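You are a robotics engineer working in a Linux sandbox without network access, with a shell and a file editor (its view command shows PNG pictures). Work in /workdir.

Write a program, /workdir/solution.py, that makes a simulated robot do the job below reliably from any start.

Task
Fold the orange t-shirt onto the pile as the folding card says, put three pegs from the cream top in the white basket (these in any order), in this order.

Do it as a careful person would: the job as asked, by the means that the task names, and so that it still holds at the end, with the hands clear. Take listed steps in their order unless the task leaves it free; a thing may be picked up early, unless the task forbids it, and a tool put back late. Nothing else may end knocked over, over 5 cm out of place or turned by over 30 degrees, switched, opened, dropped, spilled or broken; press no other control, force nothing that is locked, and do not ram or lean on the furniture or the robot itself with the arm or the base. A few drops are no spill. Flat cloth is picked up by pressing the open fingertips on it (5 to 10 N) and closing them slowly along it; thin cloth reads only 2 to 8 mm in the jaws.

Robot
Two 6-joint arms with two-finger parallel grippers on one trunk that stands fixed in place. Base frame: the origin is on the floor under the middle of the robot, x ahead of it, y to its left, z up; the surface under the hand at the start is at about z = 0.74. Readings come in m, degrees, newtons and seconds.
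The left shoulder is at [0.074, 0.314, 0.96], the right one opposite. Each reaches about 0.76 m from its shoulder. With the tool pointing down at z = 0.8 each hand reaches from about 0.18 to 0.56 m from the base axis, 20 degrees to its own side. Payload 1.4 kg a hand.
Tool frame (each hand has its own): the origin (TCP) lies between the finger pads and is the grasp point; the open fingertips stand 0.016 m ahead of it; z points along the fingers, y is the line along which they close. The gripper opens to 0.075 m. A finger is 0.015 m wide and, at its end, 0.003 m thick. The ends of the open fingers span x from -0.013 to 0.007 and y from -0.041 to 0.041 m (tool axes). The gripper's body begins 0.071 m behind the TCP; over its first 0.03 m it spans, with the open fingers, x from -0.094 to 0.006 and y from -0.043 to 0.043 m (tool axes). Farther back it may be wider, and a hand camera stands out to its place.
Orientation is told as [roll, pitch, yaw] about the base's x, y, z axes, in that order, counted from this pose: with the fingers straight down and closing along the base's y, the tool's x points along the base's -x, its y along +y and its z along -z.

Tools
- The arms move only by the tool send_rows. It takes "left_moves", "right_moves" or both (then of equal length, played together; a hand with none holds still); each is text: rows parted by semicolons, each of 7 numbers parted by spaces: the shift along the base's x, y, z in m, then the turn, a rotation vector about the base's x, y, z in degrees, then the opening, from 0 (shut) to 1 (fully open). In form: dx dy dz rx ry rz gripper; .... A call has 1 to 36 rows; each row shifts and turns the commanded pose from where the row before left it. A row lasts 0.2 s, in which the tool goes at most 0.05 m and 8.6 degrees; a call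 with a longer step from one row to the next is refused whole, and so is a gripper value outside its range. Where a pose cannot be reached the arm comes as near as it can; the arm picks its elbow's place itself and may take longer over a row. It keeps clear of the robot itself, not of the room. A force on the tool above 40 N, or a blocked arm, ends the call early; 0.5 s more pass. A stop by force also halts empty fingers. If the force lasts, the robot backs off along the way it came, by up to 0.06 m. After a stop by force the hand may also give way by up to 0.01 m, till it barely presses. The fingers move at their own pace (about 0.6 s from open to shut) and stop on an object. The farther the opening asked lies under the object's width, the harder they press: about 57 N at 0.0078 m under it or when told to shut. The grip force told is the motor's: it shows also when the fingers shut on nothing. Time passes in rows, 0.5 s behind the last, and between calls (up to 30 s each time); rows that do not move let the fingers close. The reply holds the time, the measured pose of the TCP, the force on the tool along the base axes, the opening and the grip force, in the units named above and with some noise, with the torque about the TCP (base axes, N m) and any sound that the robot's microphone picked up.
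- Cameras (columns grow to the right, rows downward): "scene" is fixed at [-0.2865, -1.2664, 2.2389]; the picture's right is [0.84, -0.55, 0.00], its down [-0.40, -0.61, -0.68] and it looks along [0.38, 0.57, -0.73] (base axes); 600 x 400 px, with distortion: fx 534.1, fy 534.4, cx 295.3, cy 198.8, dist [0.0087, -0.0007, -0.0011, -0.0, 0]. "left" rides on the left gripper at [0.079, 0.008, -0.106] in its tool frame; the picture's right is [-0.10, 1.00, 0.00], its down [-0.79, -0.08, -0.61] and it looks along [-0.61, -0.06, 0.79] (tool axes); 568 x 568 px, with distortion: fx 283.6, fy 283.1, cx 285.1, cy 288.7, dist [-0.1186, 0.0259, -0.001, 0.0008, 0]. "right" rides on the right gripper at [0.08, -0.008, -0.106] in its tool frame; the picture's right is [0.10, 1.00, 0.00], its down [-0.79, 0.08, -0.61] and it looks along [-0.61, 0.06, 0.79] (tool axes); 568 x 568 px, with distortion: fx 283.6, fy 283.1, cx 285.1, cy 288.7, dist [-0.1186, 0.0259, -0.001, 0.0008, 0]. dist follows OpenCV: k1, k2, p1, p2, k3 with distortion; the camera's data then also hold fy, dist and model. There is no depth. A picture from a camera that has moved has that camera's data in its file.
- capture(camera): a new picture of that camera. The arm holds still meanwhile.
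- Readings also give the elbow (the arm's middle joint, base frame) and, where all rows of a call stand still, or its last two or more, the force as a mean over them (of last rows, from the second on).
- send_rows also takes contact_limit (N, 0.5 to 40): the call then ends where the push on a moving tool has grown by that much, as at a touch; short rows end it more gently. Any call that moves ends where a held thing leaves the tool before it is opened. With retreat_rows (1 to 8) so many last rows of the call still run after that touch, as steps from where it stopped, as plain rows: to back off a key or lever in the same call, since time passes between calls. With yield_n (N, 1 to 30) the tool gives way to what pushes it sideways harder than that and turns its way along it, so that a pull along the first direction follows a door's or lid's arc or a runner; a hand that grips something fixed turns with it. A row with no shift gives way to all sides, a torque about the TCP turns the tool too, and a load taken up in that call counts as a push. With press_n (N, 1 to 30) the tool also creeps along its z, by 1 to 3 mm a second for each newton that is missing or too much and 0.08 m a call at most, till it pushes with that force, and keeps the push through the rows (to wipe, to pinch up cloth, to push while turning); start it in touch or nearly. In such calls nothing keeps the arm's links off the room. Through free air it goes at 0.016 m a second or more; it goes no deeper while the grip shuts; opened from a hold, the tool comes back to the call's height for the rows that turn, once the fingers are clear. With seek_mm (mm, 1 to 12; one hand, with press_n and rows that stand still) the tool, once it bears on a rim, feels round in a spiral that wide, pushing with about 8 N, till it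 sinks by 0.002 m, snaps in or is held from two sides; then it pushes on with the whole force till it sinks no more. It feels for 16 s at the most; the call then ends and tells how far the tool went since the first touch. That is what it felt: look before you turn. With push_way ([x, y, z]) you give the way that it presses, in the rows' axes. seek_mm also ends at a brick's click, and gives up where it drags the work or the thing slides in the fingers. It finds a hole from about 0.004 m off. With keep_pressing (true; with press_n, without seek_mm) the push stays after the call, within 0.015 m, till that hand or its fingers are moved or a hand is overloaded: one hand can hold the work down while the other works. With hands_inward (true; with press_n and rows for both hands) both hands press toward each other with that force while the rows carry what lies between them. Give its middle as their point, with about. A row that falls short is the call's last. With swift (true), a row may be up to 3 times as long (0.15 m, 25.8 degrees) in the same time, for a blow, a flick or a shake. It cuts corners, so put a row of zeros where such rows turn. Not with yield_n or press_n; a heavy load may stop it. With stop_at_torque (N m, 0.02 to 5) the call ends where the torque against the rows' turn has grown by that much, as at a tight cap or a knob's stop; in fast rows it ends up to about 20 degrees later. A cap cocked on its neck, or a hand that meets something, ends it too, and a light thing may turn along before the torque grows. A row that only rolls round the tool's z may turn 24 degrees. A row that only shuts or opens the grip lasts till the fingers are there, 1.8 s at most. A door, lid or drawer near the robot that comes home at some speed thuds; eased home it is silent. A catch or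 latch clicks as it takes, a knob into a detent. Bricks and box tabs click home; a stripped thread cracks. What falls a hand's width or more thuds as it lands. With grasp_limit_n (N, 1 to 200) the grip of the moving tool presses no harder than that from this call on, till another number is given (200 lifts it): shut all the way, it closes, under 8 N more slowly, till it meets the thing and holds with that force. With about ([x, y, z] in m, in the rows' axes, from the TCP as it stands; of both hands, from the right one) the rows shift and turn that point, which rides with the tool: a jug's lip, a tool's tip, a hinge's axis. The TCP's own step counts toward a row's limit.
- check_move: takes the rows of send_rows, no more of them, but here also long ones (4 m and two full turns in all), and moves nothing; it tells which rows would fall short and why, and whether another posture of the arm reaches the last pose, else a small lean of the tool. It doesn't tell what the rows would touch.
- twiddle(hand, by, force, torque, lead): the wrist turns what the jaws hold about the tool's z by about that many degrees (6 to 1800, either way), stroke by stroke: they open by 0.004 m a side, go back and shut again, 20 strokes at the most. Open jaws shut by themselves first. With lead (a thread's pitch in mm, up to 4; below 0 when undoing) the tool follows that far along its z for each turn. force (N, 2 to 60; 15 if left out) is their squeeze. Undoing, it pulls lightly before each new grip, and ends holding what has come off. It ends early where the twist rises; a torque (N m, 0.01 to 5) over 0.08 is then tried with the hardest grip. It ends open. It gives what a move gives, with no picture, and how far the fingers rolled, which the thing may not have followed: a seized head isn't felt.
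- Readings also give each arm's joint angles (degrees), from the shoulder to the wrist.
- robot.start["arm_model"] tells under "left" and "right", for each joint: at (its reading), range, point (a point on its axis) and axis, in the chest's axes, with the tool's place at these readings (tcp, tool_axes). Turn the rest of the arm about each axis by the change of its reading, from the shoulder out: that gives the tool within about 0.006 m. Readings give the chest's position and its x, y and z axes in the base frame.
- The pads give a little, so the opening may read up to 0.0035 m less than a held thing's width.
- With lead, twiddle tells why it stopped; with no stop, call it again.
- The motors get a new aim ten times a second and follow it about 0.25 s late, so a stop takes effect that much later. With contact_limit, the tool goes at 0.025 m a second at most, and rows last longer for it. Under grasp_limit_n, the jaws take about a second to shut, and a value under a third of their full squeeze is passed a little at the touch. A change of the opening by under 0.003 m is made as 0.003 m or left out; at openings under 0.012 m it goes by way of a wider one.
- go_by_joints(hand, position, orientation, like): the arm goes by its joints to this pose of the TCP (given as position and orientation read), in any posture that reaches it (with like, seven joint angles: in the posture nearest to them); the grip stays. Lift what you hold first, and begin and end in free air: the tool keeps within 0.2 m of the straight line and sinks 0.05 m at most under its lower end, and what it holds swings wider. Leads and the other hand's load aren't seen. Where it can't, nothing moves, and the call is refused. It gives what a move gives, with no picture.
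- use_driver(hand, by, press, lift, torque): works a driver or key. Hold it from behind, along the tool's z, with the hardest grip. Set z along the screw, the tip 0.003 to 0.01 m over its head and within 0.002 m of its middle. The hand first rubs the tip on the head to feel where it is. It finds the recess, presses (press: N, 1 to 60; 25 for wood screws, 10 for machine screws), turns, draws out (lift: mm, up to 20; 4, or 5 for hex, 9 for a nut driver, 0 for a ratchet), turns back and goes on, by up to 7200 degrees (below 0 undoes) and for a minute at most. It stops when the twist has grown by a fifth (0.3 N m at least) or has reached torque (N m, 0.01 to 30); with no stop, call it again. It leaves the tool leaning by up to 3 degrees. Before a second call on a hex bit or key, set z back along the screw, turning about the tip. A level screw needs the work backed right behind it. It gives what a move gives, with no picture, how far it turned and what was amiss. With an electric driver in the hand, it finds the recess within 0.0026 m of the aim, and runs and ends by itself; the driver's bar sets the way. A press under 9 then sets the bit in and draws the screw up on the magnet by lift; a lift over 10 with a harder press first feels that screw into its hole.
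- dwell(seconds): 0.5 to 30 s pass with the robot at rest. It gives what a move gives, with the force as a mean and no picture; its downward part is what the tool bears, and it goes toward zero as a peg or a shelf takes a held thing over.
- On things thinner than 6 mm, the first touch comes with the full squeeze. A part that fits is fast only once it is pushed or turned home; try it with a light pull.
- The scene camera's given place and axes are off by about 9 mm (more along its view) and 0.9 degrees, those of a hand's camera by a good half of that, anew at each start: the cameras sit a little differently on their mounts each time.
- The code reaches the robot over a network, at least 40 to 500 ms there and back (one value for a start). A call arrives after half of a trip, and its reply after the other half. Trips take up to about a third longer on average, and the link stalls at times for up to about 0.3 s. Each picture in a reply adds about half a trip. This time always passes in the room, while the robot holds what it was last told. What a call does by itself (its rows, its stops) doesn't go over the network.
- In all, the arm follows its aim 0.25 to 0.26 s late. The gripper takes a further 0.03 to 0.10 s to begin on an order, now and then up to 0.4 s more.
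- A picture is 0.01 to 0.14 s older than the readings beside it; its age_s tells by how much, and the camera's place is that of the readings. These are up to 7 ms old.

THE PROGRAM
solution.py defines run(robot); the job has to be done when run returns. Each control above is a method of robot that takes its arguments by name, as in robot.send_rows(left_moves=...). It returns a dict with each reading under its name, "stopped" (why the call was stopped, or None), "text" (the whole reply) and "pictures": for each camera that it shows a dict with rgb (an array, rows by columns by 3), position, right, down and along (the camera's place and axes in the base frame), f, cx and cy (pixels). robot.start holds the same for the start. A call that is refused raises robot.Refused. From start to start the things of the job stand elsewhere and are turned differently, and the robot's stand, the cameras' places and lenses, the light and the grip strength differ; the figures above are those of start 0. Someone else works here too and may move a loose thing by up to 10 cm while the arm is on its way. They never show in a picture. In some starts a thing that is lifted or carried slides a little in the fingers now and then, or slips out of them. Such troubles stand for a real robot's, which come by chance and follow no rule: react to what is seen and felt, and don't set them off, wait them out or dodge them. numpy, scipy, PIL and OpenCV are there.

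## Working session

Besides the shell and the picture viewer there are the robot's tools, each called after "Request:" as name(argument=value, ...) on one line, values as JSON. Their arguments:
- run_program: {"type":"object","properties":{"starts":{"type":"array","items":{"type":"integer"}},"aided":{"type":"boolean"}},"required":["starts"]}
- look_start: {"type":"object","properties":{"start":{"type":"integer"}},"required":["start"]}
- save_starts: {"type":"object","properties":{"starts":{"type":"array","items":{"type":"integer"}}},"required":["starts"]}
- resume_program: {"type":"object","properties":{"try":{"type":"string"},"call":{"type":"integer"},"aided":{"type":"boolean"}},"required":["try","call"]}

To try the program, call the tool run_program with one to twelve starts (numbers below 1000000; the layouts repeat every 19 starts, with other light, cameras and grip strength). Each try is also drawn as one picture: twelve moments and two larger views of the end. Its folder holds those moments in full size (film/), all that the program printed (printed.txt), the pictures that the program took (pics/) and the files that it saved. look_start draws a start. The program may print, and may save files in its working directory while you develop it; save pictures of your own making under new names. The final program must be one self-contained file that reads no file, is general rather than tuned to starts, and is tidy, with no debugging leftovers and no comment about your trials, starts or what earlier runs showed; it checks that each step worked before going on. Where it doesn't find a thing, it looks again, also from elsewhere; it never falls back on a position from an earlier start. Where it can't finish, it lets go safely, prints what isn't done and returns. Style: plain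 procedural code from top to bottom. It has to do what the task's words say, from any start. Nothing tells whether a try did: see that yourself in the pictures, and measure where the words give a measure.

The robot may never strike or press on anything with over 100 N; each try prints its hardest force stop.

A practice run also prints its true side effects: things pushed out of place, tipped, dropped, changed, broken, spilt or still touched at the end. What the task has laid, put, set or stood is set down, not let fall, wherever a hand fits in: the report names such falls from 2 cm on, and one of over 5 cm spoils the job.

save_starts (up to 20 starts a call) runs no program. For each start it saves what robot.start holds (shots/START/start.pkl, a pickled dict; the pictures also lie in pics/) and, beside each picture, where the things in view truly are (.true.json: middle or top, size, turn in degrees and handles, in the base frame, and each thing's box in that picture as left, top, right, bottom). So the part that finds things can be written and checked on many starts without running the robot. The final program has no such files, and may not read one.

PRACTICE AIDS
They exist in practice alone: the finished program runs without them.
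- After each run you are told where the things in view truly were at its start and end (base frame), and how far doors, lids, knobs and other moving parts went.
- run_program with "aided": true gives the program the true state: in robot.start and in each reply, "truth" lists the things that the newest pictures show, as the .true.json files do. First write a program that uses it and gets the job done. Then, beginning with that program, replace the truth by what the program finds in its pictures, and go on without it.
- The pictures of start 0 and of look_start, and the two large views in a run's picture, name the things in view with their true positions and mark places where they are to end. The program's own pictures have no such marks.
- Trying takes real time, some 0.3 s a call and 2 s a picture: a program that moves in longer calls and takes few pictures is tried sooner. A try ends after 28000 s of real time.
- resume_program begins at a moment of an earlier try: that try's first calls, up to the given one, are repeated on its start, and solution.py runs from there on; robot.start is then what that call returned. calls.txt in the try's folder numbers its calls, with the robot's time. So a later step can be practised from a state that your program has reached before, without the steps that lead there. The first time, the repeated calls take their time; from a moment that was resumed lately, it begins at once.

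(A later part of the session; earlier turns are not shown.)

```bash
cd /workdir && wc -l core.py consts.py cloth.py see.py fold.py half.py xfer.py pegs.py exp.py dev.py solution.py && cat core.py consts.py
```

```text
   535 core.py
    25 consts.py
   279 cloth.py
    85 see.py
   177 fold.py
   107 half.py
   212 xfer.py
   233 pegs.py
    22 exp.py
    98 dev.py
  1773 solution.py
  3546 total
import cv2
import numpy as np
from scipy.spatial.transform import Rotation

HANDS = ("left", "right")
SIDE = {"left": 1.0, "right": -1.0}
TABLE = 0.74
CLOTH = TABLE + 0.002
TIP = 0.016
FULL_OPEN = 0.075
FAST = 0.04
DOWN = np.diag([-1.0, 1.0, -1.0])
UP = np.array([0.0, 0.0, 1.0])
JOINTS = [0, 1, 3, 4, 5, 6]
WRIST_SAG = 0.021
SQUARE_ARM = np.radians([0, 0, 90, 90, 90, 0])
STIFFNESS = np.array([80.0, 80.0, 80.0, 10.0, 10.0, 10.0])
FRICTION = np.radians([0.2, 0.85, 0.6, 0.7, 0.4, 0.8])

# Four corners of the gripper's body and its camera, in the tool's axes, and where each meets the robot's platform.
HAND_CORNERS = np.array([[0, 0.055, -0.071], [0, -0.055, -0.071], [-0.094, 0.055, -0.071], [-0.094, -0.055, -0.071],
                         [0.079, 0, -0.106]])
PLATFORM_FRONT = np.array([0.172, 0.172, 0.172, 0.172, 0.192])
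PLATFORM_TOP = np.array([0.93, 0.93, 0.93, 0.93, 0.885])

# Half the outline of the flat t-shirt: u from the hem to the collar, v from its middle line.
HALF_OUTLINE = np.array([[0.0, 0.1665], [0.261, 0.1651], [0.2446, 0.2013], [0.3407, 0.2561], [0.3974, 0.1521],
                         [0.4312, 0.066], [0.4423, 0.0527], [0.4308, 0.032], [0.4266, 0.0]])
OUTLINE = np.vstack([HALF_OUTLINE, (HALF_OUTLINE * [1, -1])[-2::-1]])


class Trouble(Exception):
    """A step could not be done."""


# ---------------------------------------------------------------- geometry

def turn(vector):
    return cv2.Rodrigues(np.asarray(vector, float))[0]


def turn_vector(matrix):
    return Rotation.from_matrix(matrix).as_rotvec()


def unit(vector):
    return np.asarray(vector, float) / max(np.linalg.norm(vector), 1e-9)


def heading(angle):
    return np.array([np.cos(angle), np.sin(angle)])


def bearing(vector):
    return np.arctan2(vector[1], vector[0])


def wrap(angle, period=2 * np.pi):
    return (angle + period / 2) % period - period / 2


def at(xy, z):
    return np.array([xy[0], xy[1], z])


def to_world(frame, points):
    """frame is (x, y, angle) on the table."""
    c, s = heading(frame[2])
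    return np.asarray(points, float) @ np.array([[c, s], [-s, c]]) + frame[:2]


def to_frame(frame, points):
    c, s = heading(frame[2])
    return (np.asarray(points, float)[..., :2] - frame[:2]) @ np.array([[c, -s], [s, c]])


def tool_axes(yaw, lean=0.0, roll=0.0):
    """Fingers down, turned by yaw, their tips swung ahead by lean and to the left by roll."""
    return turn([0, 0, yaw]) @ turn([roll, 0, 0]) @ turn([0, -lean, 0]) @ DOWN


# ---------------------------------------------------------------- the arms

def forward(arm, q):
    """TCP, tool axes, and the joints' points and axes at the joint angles q."""
    axes, shift, points, directions = np.eye(3), np.zeros(3), [], []
    for point, axis, angle in zip(arm["points"], arm["axes"], q - arm["at"]):
        points.append(axes @ point + shift)
        directions.append(axes @ axis)
        axes = axes @ turn(axis * angle)
        shift = points[-1] - axes @ point
    return axes @ arm["tcp"] + shift, axes @ arm["tool"], np.array(points), np.array(directions)


def true_forward(arm, q):
    """As forward, from the joints' readings, with the calibrated offsets, the wrist's sag and the arm's true stand."""
    q = q + arm["offsets"]
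    q[3] -= WRIST_SAG * np.sin(np.sum((q - SQUARE_ARM)[1:4]))
    tcp, tool, points, directions = forward(arm, q)
    tilt, foot = turn(arm["stand"][:3]), arm["points"][0]
    shift = foot - tilt @ foot + arm["stand"][3:]
    return tilt @ tcp + shift, tilt @ tool, points @ tilt.T + shift, directions @ tilt.T


def inverse(arm, tip, axes):
    """Joint readings that truly put the fingertips there, and how much room they leave (below 0: out of reach)."""
    tcp, tool, points, directions = arm["square"]
    untilt = turn(-arm["stand"][:3])
    tip, axes = points[0] + untilt @ (tip - arm["stand"][3:] - points[0]), untilt @ axes
    wrist0 = at(points[5], points[4][2])
    wrist = tip - TIP * axes[:, 2] - axes @ tool.T @ (tcp - wrist0)
    swing = bearing(wrist - points[0])
    m = turn([0, 0, -swing]) @ axes @ tool.T
    pitch, side, roll = np.arctan2(m[0, 2], m[2, 2]), -np.arcsin(np.clip(m[1, 2], -1, 1)), np.arctan2(m[1, 0], m[1, 1])
    link = points[3][2] - wrist0[2]
    out = np.linalg.norm((wrist - points[0])[:2]) + link * np.sin(pitch) - (points[1][0] - points[0][0])
    rise = wrist[2] + link * np.cos(pitch) - points[1][2]
    upper, fore = points[2] - points[1], points[3] - points[2]
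    a, b, span = np.linalg.norm(upper), np.linalg.norm(fore), np.hypot(out, rise)
    bend = np.arccos(np.clip((span ** 2 - a * a - b * b) / (2 * a * b), -1, 1))
    shoulder = np.arctan2(out, rise) - np.arctan2(b * np.sin(bend), a + b * np.cos(bend))
    elbow = bend - np.arctan2(fore[0], fore[2])
    change = np.array([swing * directions[0][2], shoulder, elbow, pitch + WRIST_SAG * np.sin(pitch) - shoulder - elbow,
                       side * directions[4][0], roll * directions[5][2]])
    q = SQUARE_ARM + change - arm["offsets"]
    room = min(np.min(q - arm["range"][:, 0]), np.min(arm["range"][:, 1] - q), 2.8 * (a + b - span))
    return q, room


def make_arm(start, hand):
    model, chest = start["arm_model"][hand], np.array(start["chest position"])
    arm = {"at": np.radians(model["at"])[JOINTS], "range": np.radians(model["range"])[JOINTS],
           "points": np.array(model["point"])[JOINTS] + chest,
           "axes": np.array([unit(model["axis"][j]) for j in JOINTS]), "tcp": np.array(model["tcp"]) + chest,
           "tool": Rotation.from_matrix(np.array(model["tool_axes"]).T).as_matrix(),
           "offsets": np.zeros(6), "mount": np.zeros(6), "stand": np.zeros(6),
           "grip": min(1.0, start[hand + "_width"] / FULL_OPEN)}
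    arm["square"] = forward(arm, SQUARE_ARM)
    arm["base"] = arm["points"][0][:2]
    take_reading(arm, start, hand)
    return arm


def take_reading(arm, reply, hand):
    """Makes the measured pose the commanded one."""
    arm.update(command=read_pose(reply, hand), aim=read_joints(reply, hand), drag=np.zeros(6), trim=np.zeros(3))


def read_pose(reply, hand):
    axes = Rotation.from_euler("xyz", reply[hand + "_orientation"], degrees=True).as_matrix() @ DOWN
    return np.array(reply[hand + "_position"]), axes


def read_joints(reply, hand):
    return np.radians(reply[hand + "_joint angles"])[JOINTS]


def true_pose(job, hand):
    """Where the fingertips and the tool's axes truly are."""
    tcp, axes = true_forward(job[hand], read_joints(job["reply"], hand))[:2]
    return tcp + TIP * axes[:, 2], axes


def body_gap(job, hand, tip, axes):
    """How far the gripper and its camera stay in front of the robot's own platform."""
    tcp, tool = forward(job[hand], inverse(job[hand], tip, axes)[0])[:2]
    points = tcp + HAND_CORNERS @ tool.T
    return np.min(np.maximum(points[:, 0] - PLATFORM_FRONT, points[:, 2] - PLATFORM_TOP))


def reaches(job, hand, tip, axes, margin=0.04):
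    return inverse(job[hand], tip, axes)[1] > margin and body_gap(job, hand, tip, axes) > 0


def command_for(arm, tip, axes, push=0.0):
    """The next pose to command so that the fingertips get there and press down with this force.

    It allows for the joints' springiness and for the friction that holds each joint back.
    """
    q = inverse(arm, tip + arm["trim"], axes)[0]
    tcp, tool, pivots, directions = forward(arm, q)
    q = q - push * np.cross(directions, tcp + TIP * tool[:, 2] - pivots)[:, 2] / STIFFNESS
    arm["drag"], arm["aim"] = np.clip(arm["drag"] + 4 * (q - arm["aim"]), -FRICTION, FRICTION), q
    return forward(arm, q + arm["drag"])[:2]


def row_text(rows):
    return "; ".join(" ".join(f"{value:.5f}" for value in row) for row in rows)


def play(job, paths, **options):
    """Sends a row for each (fingertips, axes, opening[, push]) of each hand's path; tells whether all were run."""
    commands = {hand: [job[hand]["command"] + (job[hand]["grip"],)]
                + [command_for(job[hand], tip, axes, *push) + (grip,) for tip, axes, grip, *push in path]
                for hand, path in paths.items()}
    rows = {hand: [] for hand in paths}
    for i in range(len(next(iter(paths.values())))):
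        steps = {hand: np.r_[c[i + 1][0] - c[i][0], np.degrees(turn_vector(c[i + 1][1] @ c[i][1].T))]
                 for hand, c in commands.items()}
        parts = int(max(max(np.linalg.norm(s[:3]) / 0.049, np.linalg.norm(s[3:]) / 8.5) for s in steps.values())) + 1
        for hand, step in steps.items():
            grips = np.linspace(commands[hand][i][2], commands[hand][i + 1][2], parts + 1)[1:]
            rows[hand] += [np.r_[step / parts, np.clip(grip, 0, 1)] for grip in grips]
    whole = True
    for first in range(0, len(next(iter(rows.values()))), 36):
        reply = job["robot"].send_rows(**{hand + "_moves": row_text(rows[hand][first:first + 36]) for hand in rows},
                                       **options)
        job["reply"] = reply
        whole = not reply["stopped"] and "approached as far" not in reply["text"]
        if not whole:
            break
    for hand, path in paths.items():
        arm = job[hand]
        arm["command"], arm["grip"], arm["goal"] = commands[hand][-1][:2], path[-1][2], path[-1][:2]
        if not whole:
            take_reading(arm, reply, hand)
            arm["goal"] = true_pose(job, hand)
    return whole


def carry(job, paths):
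    """As play, but goes on from where a passing stop has left the hands."""
    for _ in range(3):
        if play(job, paths):
            return True
        gaps = sum(np.linalg.norm([pose[0] - job[hand]["goal"][0] for pose in path], axis=1) for hand, path in paths.items())
        paths = {hand: path[int(gaps.argmin()):] for hand, path in paths.items()}
    return False


def shortfall(job, hand):
    return job[hand]["goal"][0] - true_pose(job, hand)[0]


def trim(job, hands, weights=1.0):
    """Adds to the coming commands what the soft joints have fallen short of the goal."""
    for hand in hands:
        job[hand]["trim"] = job[hand]["trim"] + np.clip(shortfall(job, hand) * weights, -0.015, 0.015)


def between(first, second, share):
    return (first[0] + share * (second[0] - first[0]),
            turn(share * turn_vector(second[1] @ first[1].T)) @ first[1], first[2] + share * (second[2] - first[2]))


def lay_out(job, legs):
    """legs is a list of (speed in m a row, {hand: (fingertips, axes, opening)}); None keeps what was before."""
    hands = [hand for hand in HANDS if any(hand in goals for _, goals in legs)]
    now = {hand: job[hand]["goal"] + (job[hand]["grip"],) for hand in hands}
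    paths = {hand: [] for hand in hands}
    for speed, goals in legs:
        then = {hand: tuple(old if new is None else new for old, new in zip(now[hand], goals.get(hand, now[hand])))
                for hand in hands}
        count = 1 + int(max(max(np.linalg.norm(then[hand][0] - now[hand][0]) / speed,
                                np.linalg.norm(turn_vector(then[hand][1] @ now[hand][1].T)) / 0.125) for hand in hands))
        for hand in hands:
            paths[hand] += [between(now[hand], then[hand], (i + 1) / count) for i in range(count)]
        now = then
    return paths


def move(job, *legs):
    paths = lay_out(job, legs)
    for hand in paths:
        job[hand]["trim"] = np.zeros(3)
    return carry(job, paths)


# ---------------------------------------------------------------- the cameras

def as_view(job, name, picture):
    view = dict(picture, name=name)
    view["given"] = (np.array(picture["position"], float),
                     Rotation.from_matrix(np.array([picture["right"], picture["down"], picture["along"]]).T).as_matrix())
    if name in HANDS:
        tcp, axes = read_pose(job["reply"], name)
        view["q"] = read_joints(job["reply"], name)
        view["on_tool"] = (axes.T @ (view["given"][0] - tcp), axes.T @ view["given"][1])
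    view["wobble"] = np.zeros(3)
    place_camera(job, view)
    return view


def place_camera(job, view):
    """Sets the view's true place and axes from the calibration."""
    if view["name"] in HANDS:
        arm = job[view["name"]]
        tcp, tool, points, directions = true_forward(arm, view["q"])
        view["place"] = tcp + tool @ (view["on_tool"][0] + arm["mount"][3:])
        view["axes"] = turn(view["wobble"]) @ tool @ turn(arm["mount"][:3]) @ view["on_tool"][1]
        view["chain"] = (tool, points, directions)
    else:
        view["place"] = view["given"][0] + job["scene_mount"][3:]
        view["axes"] = turn(job["scene_mount"][:3]) @ view["given"][1]


def look(job, name):
    return as_view(job, name, job["robot"].capture(camera=name)["pictures"][name])


def project(view, points):
    local = (np.asarray(points, float) - view["place"]) @ view["axes"]
    depth = np.maximum(local[..., 2], 1e-3)
    x, y = local[..., 0] / depth, local[..., 1] / depth
    k1, k2, p1, p2, k3 = view.get("dist", np.zeros(5))
    r2 = np.minimum(x * x + y * y, 4.0)
    radial = 1 + r2 * (k1 + r2 * (k2 + r2 * k3))
    pixels = np.stack([view["f"] * (x * radial + 2 * p1 * x * y + p2 * (r2 + 2 * x * x)) + view["cx"],
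                       view.get("fy", view["f"]) * (y * radial + p1 * (r2 + 2 * y * y) + 2 * p2 * x * y) + view["cy"]], -1)
    pixels[(local[..., 2] < 0.01) | (r2 >= 4.0)] = -1000
    return pixels


def sight_lines(view, pixels):
    """Directions of these pixels in the camera's own axes."""
    matrix = np.array([[view["f"], 0, view["cx"]], [0, view.get("fy", view["f"]), view["cy"]], [0, 0, 1]])
    flat = cv2.undistortPointsIter(np.asarray(pixels, float).reshape(-1, 1, 2), matrix,
                                   np.array(view.get("dist", np.zeros(5)), float), None, None, (3, 20, 1e-6))[:, 0]
    return np.c_[flat, np.ones(len(flat))]


def on_level(view, lines, z):
    rays = lines @ view["axes"].T
    return view["place"] + rays * ((z - view["place"][2]) / np.minimum(rays[:, 2], -0.02))[:, None]


def grid(frame, u_range, v_range, cell):
    u, v = np.meshgrid(np.arange(*u_range, cell), np.arange(*v_range, cell), indexing="ij")
    return to_world(frame, np.stack([u, v], -1))


def sample(view, image, points, z):
    """What the image shows at these table points, taken to lie at the height z; 0 outside the picture."""
    pixels = project(view, np.dstack([points, np.full(points.shape[:2], z)])).astype(np.float32)
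    return cv2.remap(image, pixels[..., 0], pixels[..., 1], cv2.INTER_LINEAR)


def smooth(view):
    if "smooth" not in view:
        view["smooth"] = cv2.GaussianBlur(view["rgb"].astype(np.float32), (0, 0), 0.7)
    return view["smooth"]


def orange_mask(view):
    r, g, b = np.moveaxis(smooth(view), -1, 0)
    mask = (r - b > 0.40 * (r + b + 12)) & (g > 0.45 * r) & (g < 0.95 * r) & (r > 45)
    return cv2.morphologyEx(mask.astype(np.uint8), cv2.MORPH_OPEN, np.ones((3, 3), np.uint8))


def bare_mask(view):
    """Light, nearly grey pixels: the table top and the like, but not the robot's dark parts."""
    r, g, b = np.moveaxis(smooth(view), -1, 0)
    return ((np.abs(r - b) < 0.3 * (r + b)) & (g > 0.55 * np.percentile(g[::4, ::4], 85))).astype(np.uint8)


def orange_edges(view, step=3):
    """Sight lines to the places where orange cloth borders on the light table, and to points just outside them."""
    mask, image = orange_mask(view), smooth(view)
    contours = [c[::step, 0] for c in cv2.findContours(mask, cv2.RETR_LIST, cv2.CHAIN_APPROX_NONE)[0] if len(c) > 40]
    pixels = np.vstack(contours + [np.zeros((0, 2), int)])
    pixels = pixels[np.all((pixels > 6) & (pixels < np.array(mask.shape[::-1]) - 7), axis=1)]
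    if len(pixels) == 0:
        return np.zeros((0, 3)), np.zeros((0, 3))
    soft = cv2.GaussianBlur(mask.astype(np.float32), (0, 0), 1.5)
    outward = -np.stack([cv2.Sobel(soft, cv2.CV_32F, *d)[pixels[:, 1], pixels[:, 0]] for d in ((1, 0), (0, 1))], 1)
    outward /= np.linalg.norm(outward, axis=1)[:, None] + 1e-9
    across = (pixels[:, None] + outward[:, None] * np.arange(-4, 5.1, 0.5)[None, :, None]).astype(np.float32)
    profile = cv2.remap(image, across[..., 0], across[..., 1], cv2.INTER_LINEAR)
    inside, outside = profile[:, :2].mean(1), profile[:, -2:].mean(1)
    clear = (outside[:, 1] > 0.75 * inside[:, 1]) & (outside[:, 2] > inside[:, 2] + 25)
    blue = (profile[..., 2] - inside[:, 2:]) / np.maximum(outside[:, 2:] - inside[:, 2:], 1)
    edge = pixels + outward * (0.5 * np.clip(1 - blue, 0, 1).sum(1) - 4.25)[:, None]
    along = outward[:, ::-1] * [1, -1]
    return sight_lines(view, edge)[clear], sight_lines(view, edge + along)[clear]


def edges_on_table(view, low=CLOTH, high=CLOTH):
    """The cloth's edge as points with their outward normals: low where it faces the camera, else high."""
    if "edges" not in view:
        view["edges"] = orange_edges(view)
    points, beside = (on_level(view, lines, low) for lines in view["edges"])
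    along = (beside - points)[:, :2]
    normals = along[:, ::-1] * [1, -1] / (np.linalg.norm(along, axis=1)[:, None] + 1e-9)
    facing = (normals * (view["place"] - points)[:, :2]).sum(1) > 0
    return on_level(view, view["edges"][0], np.where(facing, low, high)), normals


def match_outline(frame, outline, points, normals, used=None):
    """For each edge point: its distance outside the nearest side that faces its way, that side's normal, and the gap."""
    corners = to_world(frame, outline)
    sides = np.roll(corners, -1, 0) - corners
    lengths = np.linalg.norm(sides, axis=1)
    facing = sides[:, ::-1] * [-1, 1] / lengths[:, None]
    offset = points[:, None, :2] - corners
    share = np.clip((offset * sides).sum(-1) / lengths ** 2, 0, 1)
    gap = np.linalg.norm(offset - share[..., None] * sides, axis=-1) + (normals @ facing.T < 0.75)
    if used is not None:
        gap[:, ~used] += 1
    side, each = gap.argmin(1), np.arange(len(points))
    return (offset[each, side] * facing[side]).sum(1), facing[side], gap[each, side]


def rectangle(length, width):
    return np.array([[-1, 1], [1, 1], [1, -1], [-1, -1]]) * [length / 2, width / 2]


def orange_votes(view):
    return orange_mask(view).astype(np.float32) - bare_mask(view)


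def find_shape(views, votes_in, outline, angles, z, apart_from=None):
    """The frame in which this outline has most votes for it inside and most against it around, and its score up to 1."""
    cell, origin = 0.008, np.array([-0.2, -1.3, 0.0])
    points = grid(origin, (0, 1.5), (0, 2.4), cell)
    votes = np.clip(sum(sample(view, votes_in(view), points, z) for view in views), -1, 1)
    if apart_from is not None:
        cv2.fillPoly(votes, [np.round((apart_from - origin[:2])[:, ::-1] / cell).astype(np.int32)], -1.0)
    middle, best = (outline.min(0) + outline.max(0)) / 2, (-np.inf, None)
    for angle in np.radians(angles):
        shape = np.zeros((85, 85), np.float32)
        corners = to_world(np.array([0, 0, angle]), outline - middle) / cell + 42
        cv2.fillPoly(shape, [np.round(corners[:, ::-1]).astype(np.int32)], 1.0)
        rim = cv2.dilate(shape, np.ones((7, 7), np.uint8)) - shape
        score = cv2.matchTemplate(votes, shape - rim, cv2.TM_CCORR) / (shape.sum() + rim.sum())
        i, j = np.unravel_index(score.argmax(), score.shape)
        if score[i, j] > best[0]:
            centre = origin[:2] + (np.array([i, j]) + 42) * cell
            best = (score[i, j], np.r_[centre - middle[0] * heading(angle), angle])
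    return best[1], best[0]


def calibrate(job, views, shirt, touches=()):
    """Fits the shirt's frame, the joints' offsets and the cameras' mounts so that all views show the shirt's outline,
    and so that the fingertips lie on it at the touches (hand, joint readings).

    Returns the frame and, for each view, how many edge points agree with it.
    """
    arm_spread = np.r_[np.radians([0.8, 1.2, 1.6, 2.8, 2.3, 1.8]), [0.006] * 3, [0.003] * 3,
                       0.009, 0.007, 0.0001, 0.006, 0.005, 0.004]
    spread = np.r_[0.05, 0.05, 0.1, [0.016] * 3, [0.012] * 3, arm_spread, arm_spread, [0.003] * 3 * len(views)]
    first = {"left": 9, "right": 27}
    x = np.concatenate([np.zeros(3), job["scene_mount"]] + [job[hand][key] for hand in HANDS for key in ("offsets", "mount", "stand")]
                       + [view["wobble"] for view in views])
    for scale in (40, 40, 30, 30, 20, 20, 14, 10, 7, 5, 3.5, 2.5, 2, 1.5, 1.5):
        normal, pull, agreeing = np.diag(spread ** -2.0), -x / spread ** 2, []
        frame = shirt + x[:3]
        for k, view in enumerate(views):
            place_camera(job, view)
            points, normals = edges_on_table(view)
            error, facing, gap = match_outline(frame, OUTLINE, points, normals)
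            rays = points - view["place"]
            distance = np.linalg.norm(rays, axis=1)
            pixel = distance ** 2 / -rays[:, 2] / view["f"]
            push = np.c_[facing, -(facing * rays[:, :2]).sum(1) / rays[:, 2]]
            slope = np.zeros((len(points), len(x)))
            lever = points[:, :2] - frame[:2]
            slope[:, :3] = -np.c_[facing, lever[:, 0] * facing[:, 1] - lever[:, 1] * facing[:, 0]]
            swing = np.cross(rays, push)
            if view["name"] in HANDS:
                tool, pivots, directions = view["chain"]
                by_joint = (np.cross(points[:, None] - pivots, push[:, None]) * directions).sum(-1)
                i = first[view["name"]]
                slope[:, i:i + 18] = np.c_[by_joint, swing @ tool, push @ tool, np.cross(points - pivots[0], push), push]
                slope[:, 45 + 3 * k:48 + 3 * k] = swing
            else:
                slope[:, 3:9] = np.c_[swing, push]
            near = pixel * (scale if view["name"] in HANDS else max(0.3 * scale, 1.0))
            weight = (distance < 2.5) / (1 + (gap / near) ** 2) ** 2 / (2 * pixel + 1.5 * near) ** 2
            normal += slope.T @ (slope * weight[:, None])
            pull -= slope.T @ (error * weight)
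            agreeing.append(int((gap < near).sum()))
        for hand, q in touches:
            tcp, tool, pivots, directions = true_forward(job[hand], q)
            tip, slope = tcp + TIP * tool[:, 2], np.zeros(len(x))
            slope[first[hand]:first[hand] + 18] = np.r_[np.cross(directions, tip - pivots)[:, 2], np.zeros(6),
                                                        np.cross(tip - pivots[0], UP), UP]
            normal += np.outer(slope, slope) / 0.0005 ** 2
            pull -= slope * (tip[2] - CLOTH) / 0.0005 ** 2
        x += np.linalg.solve(normal, pull)
        job["scene_mount"] = x[3:9].copy()
        for hand, i in first.items():
            job[hand]["offsets"], job[hand]["mount"], job[hand]["stand"] = x[i:i + 18].reshape(3, 6).copy()
        for k, view in enumerate(views):
            view["wobble"] = x[45 + 3 * k:48 + 3 * k].copy()
    for view in views:
        place_camera(job, view)
    for hand in HANDS:
        job[hand]["goal"] = true_pose(job, hand)
    return shirt + x[:3], agreeing


def within_reach(job, hand, tip, axes, most_lean=0.6):
    """The pose leaned away from the arm's base as far as needed, and shifted or turned if that is not enough."""
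    outward = at(unit(tip[:2] - job[hand]["base"]), 0)
    for back in (0, 0.01, 0.02, 0.03, 0.045, 0.06, 0.08, 0.11, 0.15, 0.2, 0.3):
        for lean in np.arange(0, most_lean + 1e-6, 0.02):
            place, leaned = tip - back * outward, turn(lean * np.cross(outward, UP)) @ axes
            if inverse(job[hand], place, leaned)[1] > 0.07:
                while body_gap(job, hand, place, leaned) < 0:
                    place = place + [0.002, 0, 0]
                return place, leaned
    q = np.clip(inverse(job[hand], tip, axes)[0], *(job[hand]["range"] + [0.06, -0.06]).T)
    tcp, axes = true_forward(job[hand], q)[:2]
    return tcp + TIP * axes[:, 2], axes


def travel(job, goals):
    """Swings the hands through free air to (fingertips, axes, opening), each joint turning evenly."""
    ends = {hand: np.array([inverse(job[hand], *pose[:2])[0] for pose in (job[hand]["goal"], goal)])
            for hand, goal in goals.items()}
    count = 2 + int(max(np.max(np.abs(last - first) * [12, 10, 10, 8, 8, 7]) for first, last in ends.values()))
    paths = {}
    for hand, (first, last) in ends.items():
        poses = [true_forward(job[hand], q)[:2] for q in np.linspace(first, last, count)[1:]]
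        lowest = min(job[hand]["goal"][0][2], goals[hand][0][2])
        tips = [tcp + TIP * axes[:, 2] for tcp, axes in poses]
        paths[hand] = [within_reach(job, hand, at(tip, max(tip[2], lowest)), axes) + (goals[hand][2],)
                       for tip, (_, axes) in zip(tips, poses)] + [goals[hand]]
        job[hand]["trim"] = np.zeros(3)
    return carry(job, paths)


def visit(job, poses, grip=1.0):
    """Takes the hands to (fingertips, yaw, lean) and returns their pictures."""
    move(job, (FAST, {hand: within_reach(job, hand, np.array(tip), tool_axes(yaw, lean)) + (grip,)
                      for hand, (tip, yaw, lean) in poses.items()}), (FAST, {}))
    return [look(job, hand) for hand in poses]


def begin(robot):
    job = {"robot": robot, "reply": robot.start, "scene_mount": np.zeros(6)}
    for hand in HANDS:
        job[hand] = make_arm(robot.start, hand)
        job[hand]["goal"] = true_pose(job, hand)
    return job

SHOULDERS = 0.4312
MIDDLE = np.array([0.22, 0.0])
HALF_WIDTH = 0.09
HALF_STRIP = np.vstack([[[0.0, 0.085], [0.42, 0.096]], HALF_OUTLINE[5:]])
STRIP = np.vstack([HALF_STRIP, (HALF_STRIP * [1, -1])[-2::-1]])
PACKET = np.array([[0, 0.094], [0.22, 0.094], [0.22, -0.094], [0, -0.094]])
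PACKET_MIDDLE = np.array([0.10, 0.0])
PILE = np.array([[-0.1145, 0.0945], [0.1145, 0.0945], [0.1145, -0.0945], [-0.1145, -0.0945]])
PILE_TOP = TABLE + 0.042
STRIP_HEIGHTS = (TABLE + 0.004, TABLE + 0.006)
PACKET_HEIGHTS = (TABLE + 0.007, TABLE + 0.016)
PILE_HEIGHTS = (TABLE + 0.010, TABLE + 0.032)
PINCH = 0.036
PINCH_FORCE = 7.0
SLIDE_FORCE = 4.5
SHOULDER_GRIP = np.array([0.018, 0.068])
TRAIL = 0.04
SPRING_BACK = 0.012
BASKET = np.array([[-0.0975, 0.1075], [0.0975, 0.1075], [0.0975, -0.1075], [-0.0975, -0.1075]])
BASKET_FLOOR = TABLE + 0.004
BASKET_RIM = TABLE + 0.05
PEG = np.array([0.036, 0.0085])
PEG_OPENING = 0.042
VAR = {}
```

```bash
cd /workdir && cat cloth.py see.py
```

```text
# ---------------------------------------------------------------- handling cloth

def level_pinch(job, hand, xy, yaw, end):
    """Tool axes that close along a level line across yaw, leaning about that line as little as the reach allows.

    The wrist has to keep this yaw as far as the place end. Returns the lean and the axes, or None.
    """
    out, out_at_end = bearing(xy - job[hand]["base"]), bearing(end - job[hand]["base"])
    ways = [way for way in sorted((yaw, yaw + np.pi), key=lambda angle: abs(wrap(angle - out)))
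            if abs(wrap(way - out_at_end)) < 1.85]
    for lean in np.arange(0, 0.73, 0.04):
        for way in ways:
            axes = tool_axes(way, lean * np.sign(np.cos(way - out)))
            if reaches(job, hand, at(xy, CLOTH), axes, 0.07) and reaches(job, hand, at(xy, CLOTH + 0.04), axes):
                return lean, axes
    return None


def lift_off(job, hands, height=0.04, grip=None):
    move(job, (0.03, {hand: within_reach(job, hand, job[hand]["goal"][0] + height * UP, job[hand]["goal"][1]) + (grip,)
                      for hand in hands}))


def rolled(axes, inward, roll):
    """The tool's axes with the outer finger lowered, so that it reaches the table beside the cloth."""
    return turn(roll * np.cross(at(inward, 0), UP)) @ axes


def lowest_corner(axes, opening=0.0):
    """How far the lowest corner of the fingertips lies under their middle."""
    return max(0.011 * axes[2, 0], -0.007 * axes[2, 0]) + abs(axes[2, 1]) * opening / 2


def touch_down(job, places, force, floor=CLOTH, clearance=0.04):
    """Presses the fingertips down; places gives each hand (middle between the fingers, axes, opening in m)."""
    tips = {hand: at(xy, floor + lowest_corner(axes)) for hand, (xy, axes, _) in places.items()}
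    move(job, (FAST, {hand: within_reach(job, hand, tips[hand] + clearance * UP, axes) + (opening / FULL_OPEN,)
                      for hand, (_, axes, opening) in places.items()}),
         (0.018, {hand: (tips[hand] + 0.018 * UP, axes, None) for hand, (_, axes, _) in places.items()}))
    say("above", *miss(job, places))
    trim(job, places)
    play(job, {hand: [(tips[hand] + z * UP, axes, opening / FULL_OPEN, share * force)
                      for z, share in ((0.011, 0), (0.005, 0), (0, 0.15), (0, 0.55), (0, 1))]
               for hand, (_, axes, opening) in places.items()})
    say("down", *miss(job, places))


def shut(job, hands, force):
    job["reply"] = job["robot"].send_rows(**{hand + "_moves": "0 0 0 0 0 0 0" for hand in hands}, grasp_limit_n=force)
    for hand in hands:
        job[hand]["grip"] = 0.0
        if job["reply"]["stopped"]:
            take_reading(job[hand], job["reply"], hand)
            job[hand]["goal"] = true_pose(job, hand)


def holding(job, hands, least=0.0008):
    return all(job["reply"][hand + "_width"] > least for hand in hands)


def pinch(job, hands, grasp, least=0.0012, floor=CLOTH, clearance=0.04):
    """Pinches up cloth till each hand's jaws read at least so wide; grasp(hand, attempt) gives a place to press.

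    A closing hand slides toward the finger that bears the load, so the other finger is set lower for the next attempt.
    """
    places, tilts, empty = {}, {hand: np.zeros(3) for hand in hands}, list(hands)
    for attempt in range(5):
        for hand in empty:
            xy, axes, opening = grasp(hand, attempt)
            places[hand] = (xy, turn(tilts[hand]) @ axes, opening)
        touch_down(job, {hand: places[hand] for hand in empty}, PINCH_FORCE, floor, clearance)
        before = {hand: true_pose(job, hand)[0] for hand in empty}
        shut(job, empty, 50)
        slack = [hand for hand in empty if job["reply"][hand + "_gripper_force"] < 25]
        if slack:
            shut(job, slack, 200)
        say("pinched", [job["reply"][hand + "_width"] for hand in empty], [job["reply"][hand + "_gripper_force"] for hand in empty], *miss(job, empty))
        empty = [hand for hand in empty if not holding(job, [hand], max(0.0012, least * (1 - 0.12 * attempt)))]
        if not empty:
            return places
        for hand in empty:
            line = places[hand][1][:, 1]
            tilts[hand] += np.clip(5 * (true_pose(job, hand)[0] - before[hand]) @ line, -0.06, 0.06) * np.cross(line, UP)
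        play(job, {hand: [job[hand]["goal"] + (share * places[hand][2] / FULL_OPEN, 2.0) for share in (0.4, 0.8, 1.2)]
                   for hand in empty})
        lift_off(job, empty, clearance)
    raise Trouble("the fingers do not get hold of the cloth")


def let_go(job, hands, onward, opening=0.3):
    """Opens the fingers a little and strokes the cloth that they held out flat."""
    here = {hand: job[hand]["goal"] for hand in hands}
    steps = ((0.001, 0.001), (0.003, 0.001), (0.005, 0.0), (0.015, 0.0), (0.028, 0.001), (0.04, 0.005), (0.048, 0.018),
             (0.048, 0.045))
    carry(job, {hand: [within_reach(job, hand, here[hand][0] + at(d * onward, z), here[hand][1], 0.4) + (opening,)
                       for d, z in steps] for hand in hands})


def feel_down(job, hand, tip, axes, grip, beyond=0.012):
    """Lowers the hand to this pose, or so much beyond it, and stops where it meets something."""
    move(job, (0.025, {hand: (tip + 0.026 * UP, axes, grip)}))
    trim(job, [hand])
    play(job, {hand: [(tip + 0.02 * UP, axes, grip)]})
    for _ in range(3):
        heights = np.arange(min(true_pose(job, hand)[0][2], tip[2] + 0.02) - 0.003, tip[2] - beyond, -0.003)
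        whole = len(heights) == 0 or play(job, {hand: [(at(tip, z), axes, grip) for z in heights]}, contact_limit=6)
        say("felt", whole, (true_pose(job, hand)[0] - tip) * 1000)
        if whole or true_pose(job, hand)[0][2] < tip[2] + 0.011:
            break


def put_down(job, hand, floor):
    """Lowers what the hand may still hold toward this level, opens the fingers and rises."""
    tip, axes = job[hand]["goal"]
    if job[hand]["grip"] == 0 and holding(job, [hand]):
        heights = np.arange(tip[2] - 0.005, floor, -0.005)
        play(job, {hand: [within_reach(job, hand, at(tip, z), axes) + (0.0,) for z in np.r_[tip[2], heights]]}, contact_limit=8)
    play(job, {hand: [job[hand]["goal"] + (0.5,)] * 3})
    lift_off(job, [hand], max(0.0, TABLE + 0.12 - job[hand]["goal"][0][2]))


def frame_at(middle, angle, own_middle=MIDDLE):
    return np.r_[middle - own_middle[0] * heading(angle), angle]


def frames_between(first, last, own_middle=MIDDLE, lead=lambda share: share):
    """Frames that take the cloth's middle from one to the other while it turns evenly."""
    swing = wrap(last[2] - first[2])
    a, b = to_world(first, own_middle), to_world(last, own_middle)
    count = int(np.linalg.norm(b - a) / 0.02 + abs(swing) / 0.12) + 2
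    return [frame_at(a + lead(share) * (b - a), first[2] + share * swing, own_middle) for share in np.linspace(0, 1, count)]


def slide(job, holds, frames, floor=CLOTH + 0.001, opening=0.008, clearance=0.04):
    """Presses on the cloth and slides it through the frames; holds gives each hand its spot, first yaw and lean."""
    def place(hand, frame, spot):
        _, yaw, lean = holds[hand]
        axes = turn([-SIDE[hand] * lean, 0, 0]) @ tool_axes(yaw + frame[2] - frames[0][2])
        return within_reach(job, hand, at(to_world(frame, spot), floor), axes, 0.8)

    first = {hand: place(hand, frames[0], holds[hand][0]) for hand in holds}
    touch_down(job, {hand: (tip[:2], axes, opening) for hand, (tip, axes) in first.items()}, SLIDE_FORCE, floor, clearance)
    paths = {hand: [place(hand, frame, to_frame(frames[0], first[hand][0])) + (opening / FULL_OPEN, SLIDE_FORCE)
                    for frame in frames[1:]] for hand in holds}
    carry(job, paths)
    say("slid", *miss(job, holds))
    if max(np.linalg.norm(shortfall(job, hand)[:2]) for hand in holds) > 0.006:
        trim(job, holds, np.array([1, 1, 0]))
        play(job, {hand: path[-1:] for hand, path in paths.items()})
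        say("slid", *miss(job, holds))
    for hand in holds:
        job[hand]["goal"] = true_pose(job, hand)
    lift_off(job, holds, clearance)


# ---------------------------------------------------------------- measuring cloth

def track(views, frame, outline, sides=None, heights=(CLOTH, CLOTH)):
    """Fits the frame so that the views show these sides of the outline; also returns how many edge points agree."""
    seen = []
    for view in views:
        points, normals = edges_on_table(view, *heights)
        rays = points - view["place"]
        seen.append((points, normals, rays, (rays ** 2).sum(1) / -rays[:, 2] / view["f"]))
    prior = np.r_[0.04, 0.04, 0.15, [0.004] * 3 * len(views)] ** -2.0
    x = np.zeros(len(prior))
    for near in (0.04, 0.03, 0.02, 0.02, 0.012, 0.008, 0.005, 0.003, 0.002):
        normal, pull, agreeing = np.diag(prior), -x * prior, 0
        for k, (points, normals, rays, pixel) in enumerate(seen):
            error, facing, gap = match_outline(frame + x[:3], outline, points, normals, sides)
            lever = points[:, :2] - frame[:2] - x[:2]
            slope = np.zeros((len(points), len(x)))
            slope[:, :3] = -np.c_[facing, lever[:, 0] * facing[:, 1] - lever[:, 1] * facing[:, 0]]
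            slope[:, 3 + 3 * k:6 + 3 * k] = np.cross(rays, np.c_[facing, -(facing * rays[:, :2]).sum(1) / rays[:, 2]])
            error = error + slope[:, 3:] @ x[3:]
            weight = 1 / (1 + (gap / (near + 2 * pixel)) ** 2) ** 2 / (4 * pixel + 1.5 * near) ** 2
            normal += slope.T @ (slope * weight[:, None])
            pull -= slope.T @ (error * weight)
            agreeing += int((gap < near + 2 * pixel).sum())
        x += np.linalg.solve(normal, pull)
    return frame + x[:3], agreeing


def find_near(job, views, frame, outline, z):
    """The frame, turned by no more than 45 degrees from this one, where the views show this outline off the pile."""
    angles = np.degrees(frame[2]) + np.arange(-45, 46, 5)
    found, seen = find_shape(views, orange_votes, outline, angles, z, to_world(job["pile"], PILE))
    say("near", seen, (found - frame) * 1000)
    if seen < 0.4:
        raise Trouble("the t-shirt does not lie as it should")
    return found


def overview(job, xy):
    """Pictures of this place from both hands."""
    views = visit(job, {hand: ([max(xy[0] - 0.03, 0.26), xy[1] + SIDE[hand] * 0.13, 0.96], 0.0, 0.04) for hand in HANDS})
    keep(*views)
    return views


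def look_at(job, hand, xy, yaw=None, height=0.34):
    """A picture that shows this place clear of the fingers, from about so high over the table."""
    yaw = bearing(xy - job[hand]["base"]) if yaw is None else yaw
    for lean in np.arange(0, 1.2, 0.04):
        high = height * min(1.0, 1.25 - 0.8 * lean)
        axes = tool_axes(yaw, lean)
        tip = at(xy - high * np.tan(min(lean + 0.22, 1.0)) * heading(yaw), TABLE + high) + axes @ [-0.08, 0, 0.106 + TIP]
        if reaches(job, hand, tip, axes, 0.08):
            break
    tip, axes = within_reach(job, hand, at(tip, max(tip[2], TABLE + 0.1)), axes)
    travel(job, {hand: (tip, axes, 1.0)})
    view = look(job, hand)
    keep(view)
    return view


def clip_outline(outline, side, limit):
    """The outline with what lies beyond v = side * limit folded away."""
    points = []
    for a, b in zip(outline, np.roll(outline, -1, 0)):
        da, db = side * a[1] - limit, side * b[1] - limit
        if da <= 0:
            points.append(a)
        if da * db < 0:
            points.append(a + (b - a) * da / (da - db))
    return np.array(points)


def sides_within(outline, side, limit):
    return np.minimum(side * outline[:, 1], side * np.roll(outline, -1, 0)[:, 1]) < limit - 1e-6


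def fold_line(views, frame, side, length=0.42, heights=STRIP_HEIGHTS):
    """How far from the frame's middle line the folded edge on this side lies, as a function of u."""
    found = []
    for view in views:
        points, normals = edges_on_table(view, *heights)
        uv = to_frame(frame, points) * [1, side]
        found.append(uv[(side * normals @ heading(frame[2] + np.pi / 2) > 0.85) & (uv[:, 0] > 0.02)
                        & (uv[:, 0] < length - 0.02) & (np.abs(uv[:, 1] - HALF_WIDTH) < 0.045)])
    u, v = np.vstack(found).T
    if len(u) < 15:
        raise Trouble("a folded edge is not to be seen")
    line = np.array([0.0, np.median(v)])
    for near in (0.03, 0.015, 0.008, 0.005):
        line = np.polyfit(u, v, 1, w=1 / (1 + ((v - np.polyval(line, u)) / near) ** 2))
    return np.poly1d(line)


def filled(outline):
    """Points all over a shape, no more than about 3 cm apart."""
    rim = np.vstack([np.linspace(a, b, int(np.linalg.norm(b - a) / 0.03) + 2)[:-1]
                     for a, b in zip(outline, np.roll(outline, -1, 0))])
    middle = rim.mean(0)
    return np.vstack([middle + share * (rim - middle) for share in (1.0, 0.8, 0.55, 0.3)])


def clearance(things, points):
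    """The least distance from these points to the things, each a frame with its half length and half width."""
    gaps = [np.abs(to_frame(frame, points)) - half for frame, half in things]
    return min([np.min(np.linalg.norm(np.maximum(gap, 0), axis=1) + np.minimum(gap.max(1), 0)) for gap in gaps] + [1.0])


def crowding(job, things, points):
    """0 where these points lie on the table and well off the things, and growing quickly where they do not."""
    return 30 * (max(0.0, 0.02 - clearance(things, points)) + max(0.0, job["edge"] + 0.005 - points[:, 0].min()))


def strain(job, poses):
    """How far the hands have to lean and fall short for these poses."""
    worst = 0.0
    for hand, (tip, axes) in poses.items():
        place, leaned = within_reach(job, hand, tip, axes, 0.7)
        if inverse(job[hand], place, leaned)[1] < 0.07:
            return np.inf
        worst = max(worst, np.linalg.norm(turn_vector(leaned @ axes.T)) + 40 * np.linalg.norm(place - tip))
    return worst


# ---------------------------------------------------------------- finding the basket and the pegs

def tint(view):
    """How much bluer each pixel is than the cream table top."""
    if "tint" not in view:
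        r, g, b = np.moveaxis(np.log(smooth(view) + 4), -1, 0)
        blue = b - (r + g) / 2
        view["tint"] = blue - np.percentile(blue[bare_mask(view) > 0], 30)
    return view["tint"]


def white_votes(view):
    bare = cv2.erode(bare_mask(view), np.ones((7, 7), np.uint8))
    return np.clip((cv2.GaussianBlur(tint(view), (0, 0), 1.5) - 0.055) / 0.03, -1, 1) * bare - orange_mask(view)


def blue_things(view, z=TABLE):
    """Each blue thing that the picture shows on this level: its frame, its half length and half width."""
    blue = (tint(view) > 0.55) & (smooth(view)[..., 2] > 1.15 * smooth(view)[..., 1])
    _, labels, stats, _ = cv2.connectedComponentsWithStats(
        cv2.morphologyEx(blue.astype(np.uint8), cv2.MORPH_CLOSE, np.ones((5, 5), np.uint8)))
    things = []
    for label, (left, top, width, height, area) in enumerate(stats[1:], 1):
        if area < 40 or min(left, top) < 2 or left + width > labels.shape[1] - 2 or top + height > labels.shape[0] - 2:
            continue
        points = on_level(view, sight_lines(view, np.argwhere(labels == label)[:, ::-1]), z + 0.007)[:, :2]
        frame = np.r_[points.mean(0), bearing(np.linalg.eigh(np.cov(points.T))[1][:, 1])]
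        low, high = np.percentile(to_frame(frame, points), [0.5, 99.5], axis=0)
        if np.linalg.norm(at(frame, z) - view["place"]) < 0.7:
            things.append((np.r_[to_world(frame, (low + high) / 2), frame[2]], (high - low) / 2))
    return things


def find_pegs(views):
    """The pegs' frames, best seen first, and the other blue things."""
    things = [thing for view in views for thing in blue_things(view)]
    others = [(frame, half) for frame, half in things if 0.03 < half[1] and half[0] < 0.12]
    pegs = []
    for frame, half in sorted(things, key=lambda thing: abs(thing[1][0] - PEG[0]) + abs(thing[1][1] - PEG[1])):
        known = others + [(peg, PEG) for peg in pegs]
        if 0.018 < half[0] < 0.052 and half[1] < 0.022 and clearance(known, frame[None, :2]) > 0.01:
            pegs.append(frame)
    return pegs, others


def look_around(job, round_):
    """Pictures of the table to the left and to the right of the shirt's first place; other ones in each round."""
    y = to_world(job["first"], MIDDLE)[1]
    sides = {"left": min(y + 0.5, 0.42), "right": y - 0.42}
    views = []
    for x, z, inward, yaw in (((0.29, 1.0, 0.04, 0.0), (0.44, 0.97, -0.04, 0.0)),
                              ((0.3, 1.0, 0.2, 0.0), (0.36, 0.98, -0.02, -0.45)))[round_ % 2]:
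        travel(job, {hand: within_reach(job, hand, np.array([x, sides[hand] - SIDE[hand] * inward, z]),
                                        tool_axes(SIDE[hand] * yaw)) + (1.0,) for hand in HANDS})
        views += [look(job, hand) for hand in HANDS]
    keep(*views)
    return views


def find_basket(job, views):
    """The basket's frame and how well it is seen. The cards behind the pile are white too and are left out."""
    cards = to_world(np.r_[to_world(job["first"], MIDDLE), 0], [[-2, -0.1], [2, -0.1], [2, -2], [-2, -2]])
    return find_shape(views, white_votes, BASKET, range(0, 180, 5), BASKET_RIM, cards)


def find_things(job, shirt):
    """Finds the pile, the basket and the pegs."""
    views = []
    for round_ in range(2):
        views += look_around(job, round_)
        pile, pile_seen = find_shape(views, orange_votes, PILE, range(-45, 46, 5), TABLE + 0.025, to_world(shirt, OUTLINE))
        job["pile"] = track(views, pile, PILE, heights=PILE_HEIGHTS)[0]
        job["basket"], basket_seen = find_basket(job, views)
        job["pegs"], job["others"] = find_pegs(views)
        say("THINGS", pile_seen, basket_seen, job["pile"], job["basket"], job["pegs"], len(job["others"]))
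        if pile_seen > 0.55 and basket_seen > 0.65 and len(job["pegs"]) >= 3:
            break
    if pile_seen < 0.4:
        raise Trouble("the pile is not to be seen")


def things_on_table(job):
    return [(job["pile"], PILE[1]), (job["basket"], BASKET[1])] + [(peg, PEG) for peg in job["pegs"]] + job["others"]
```

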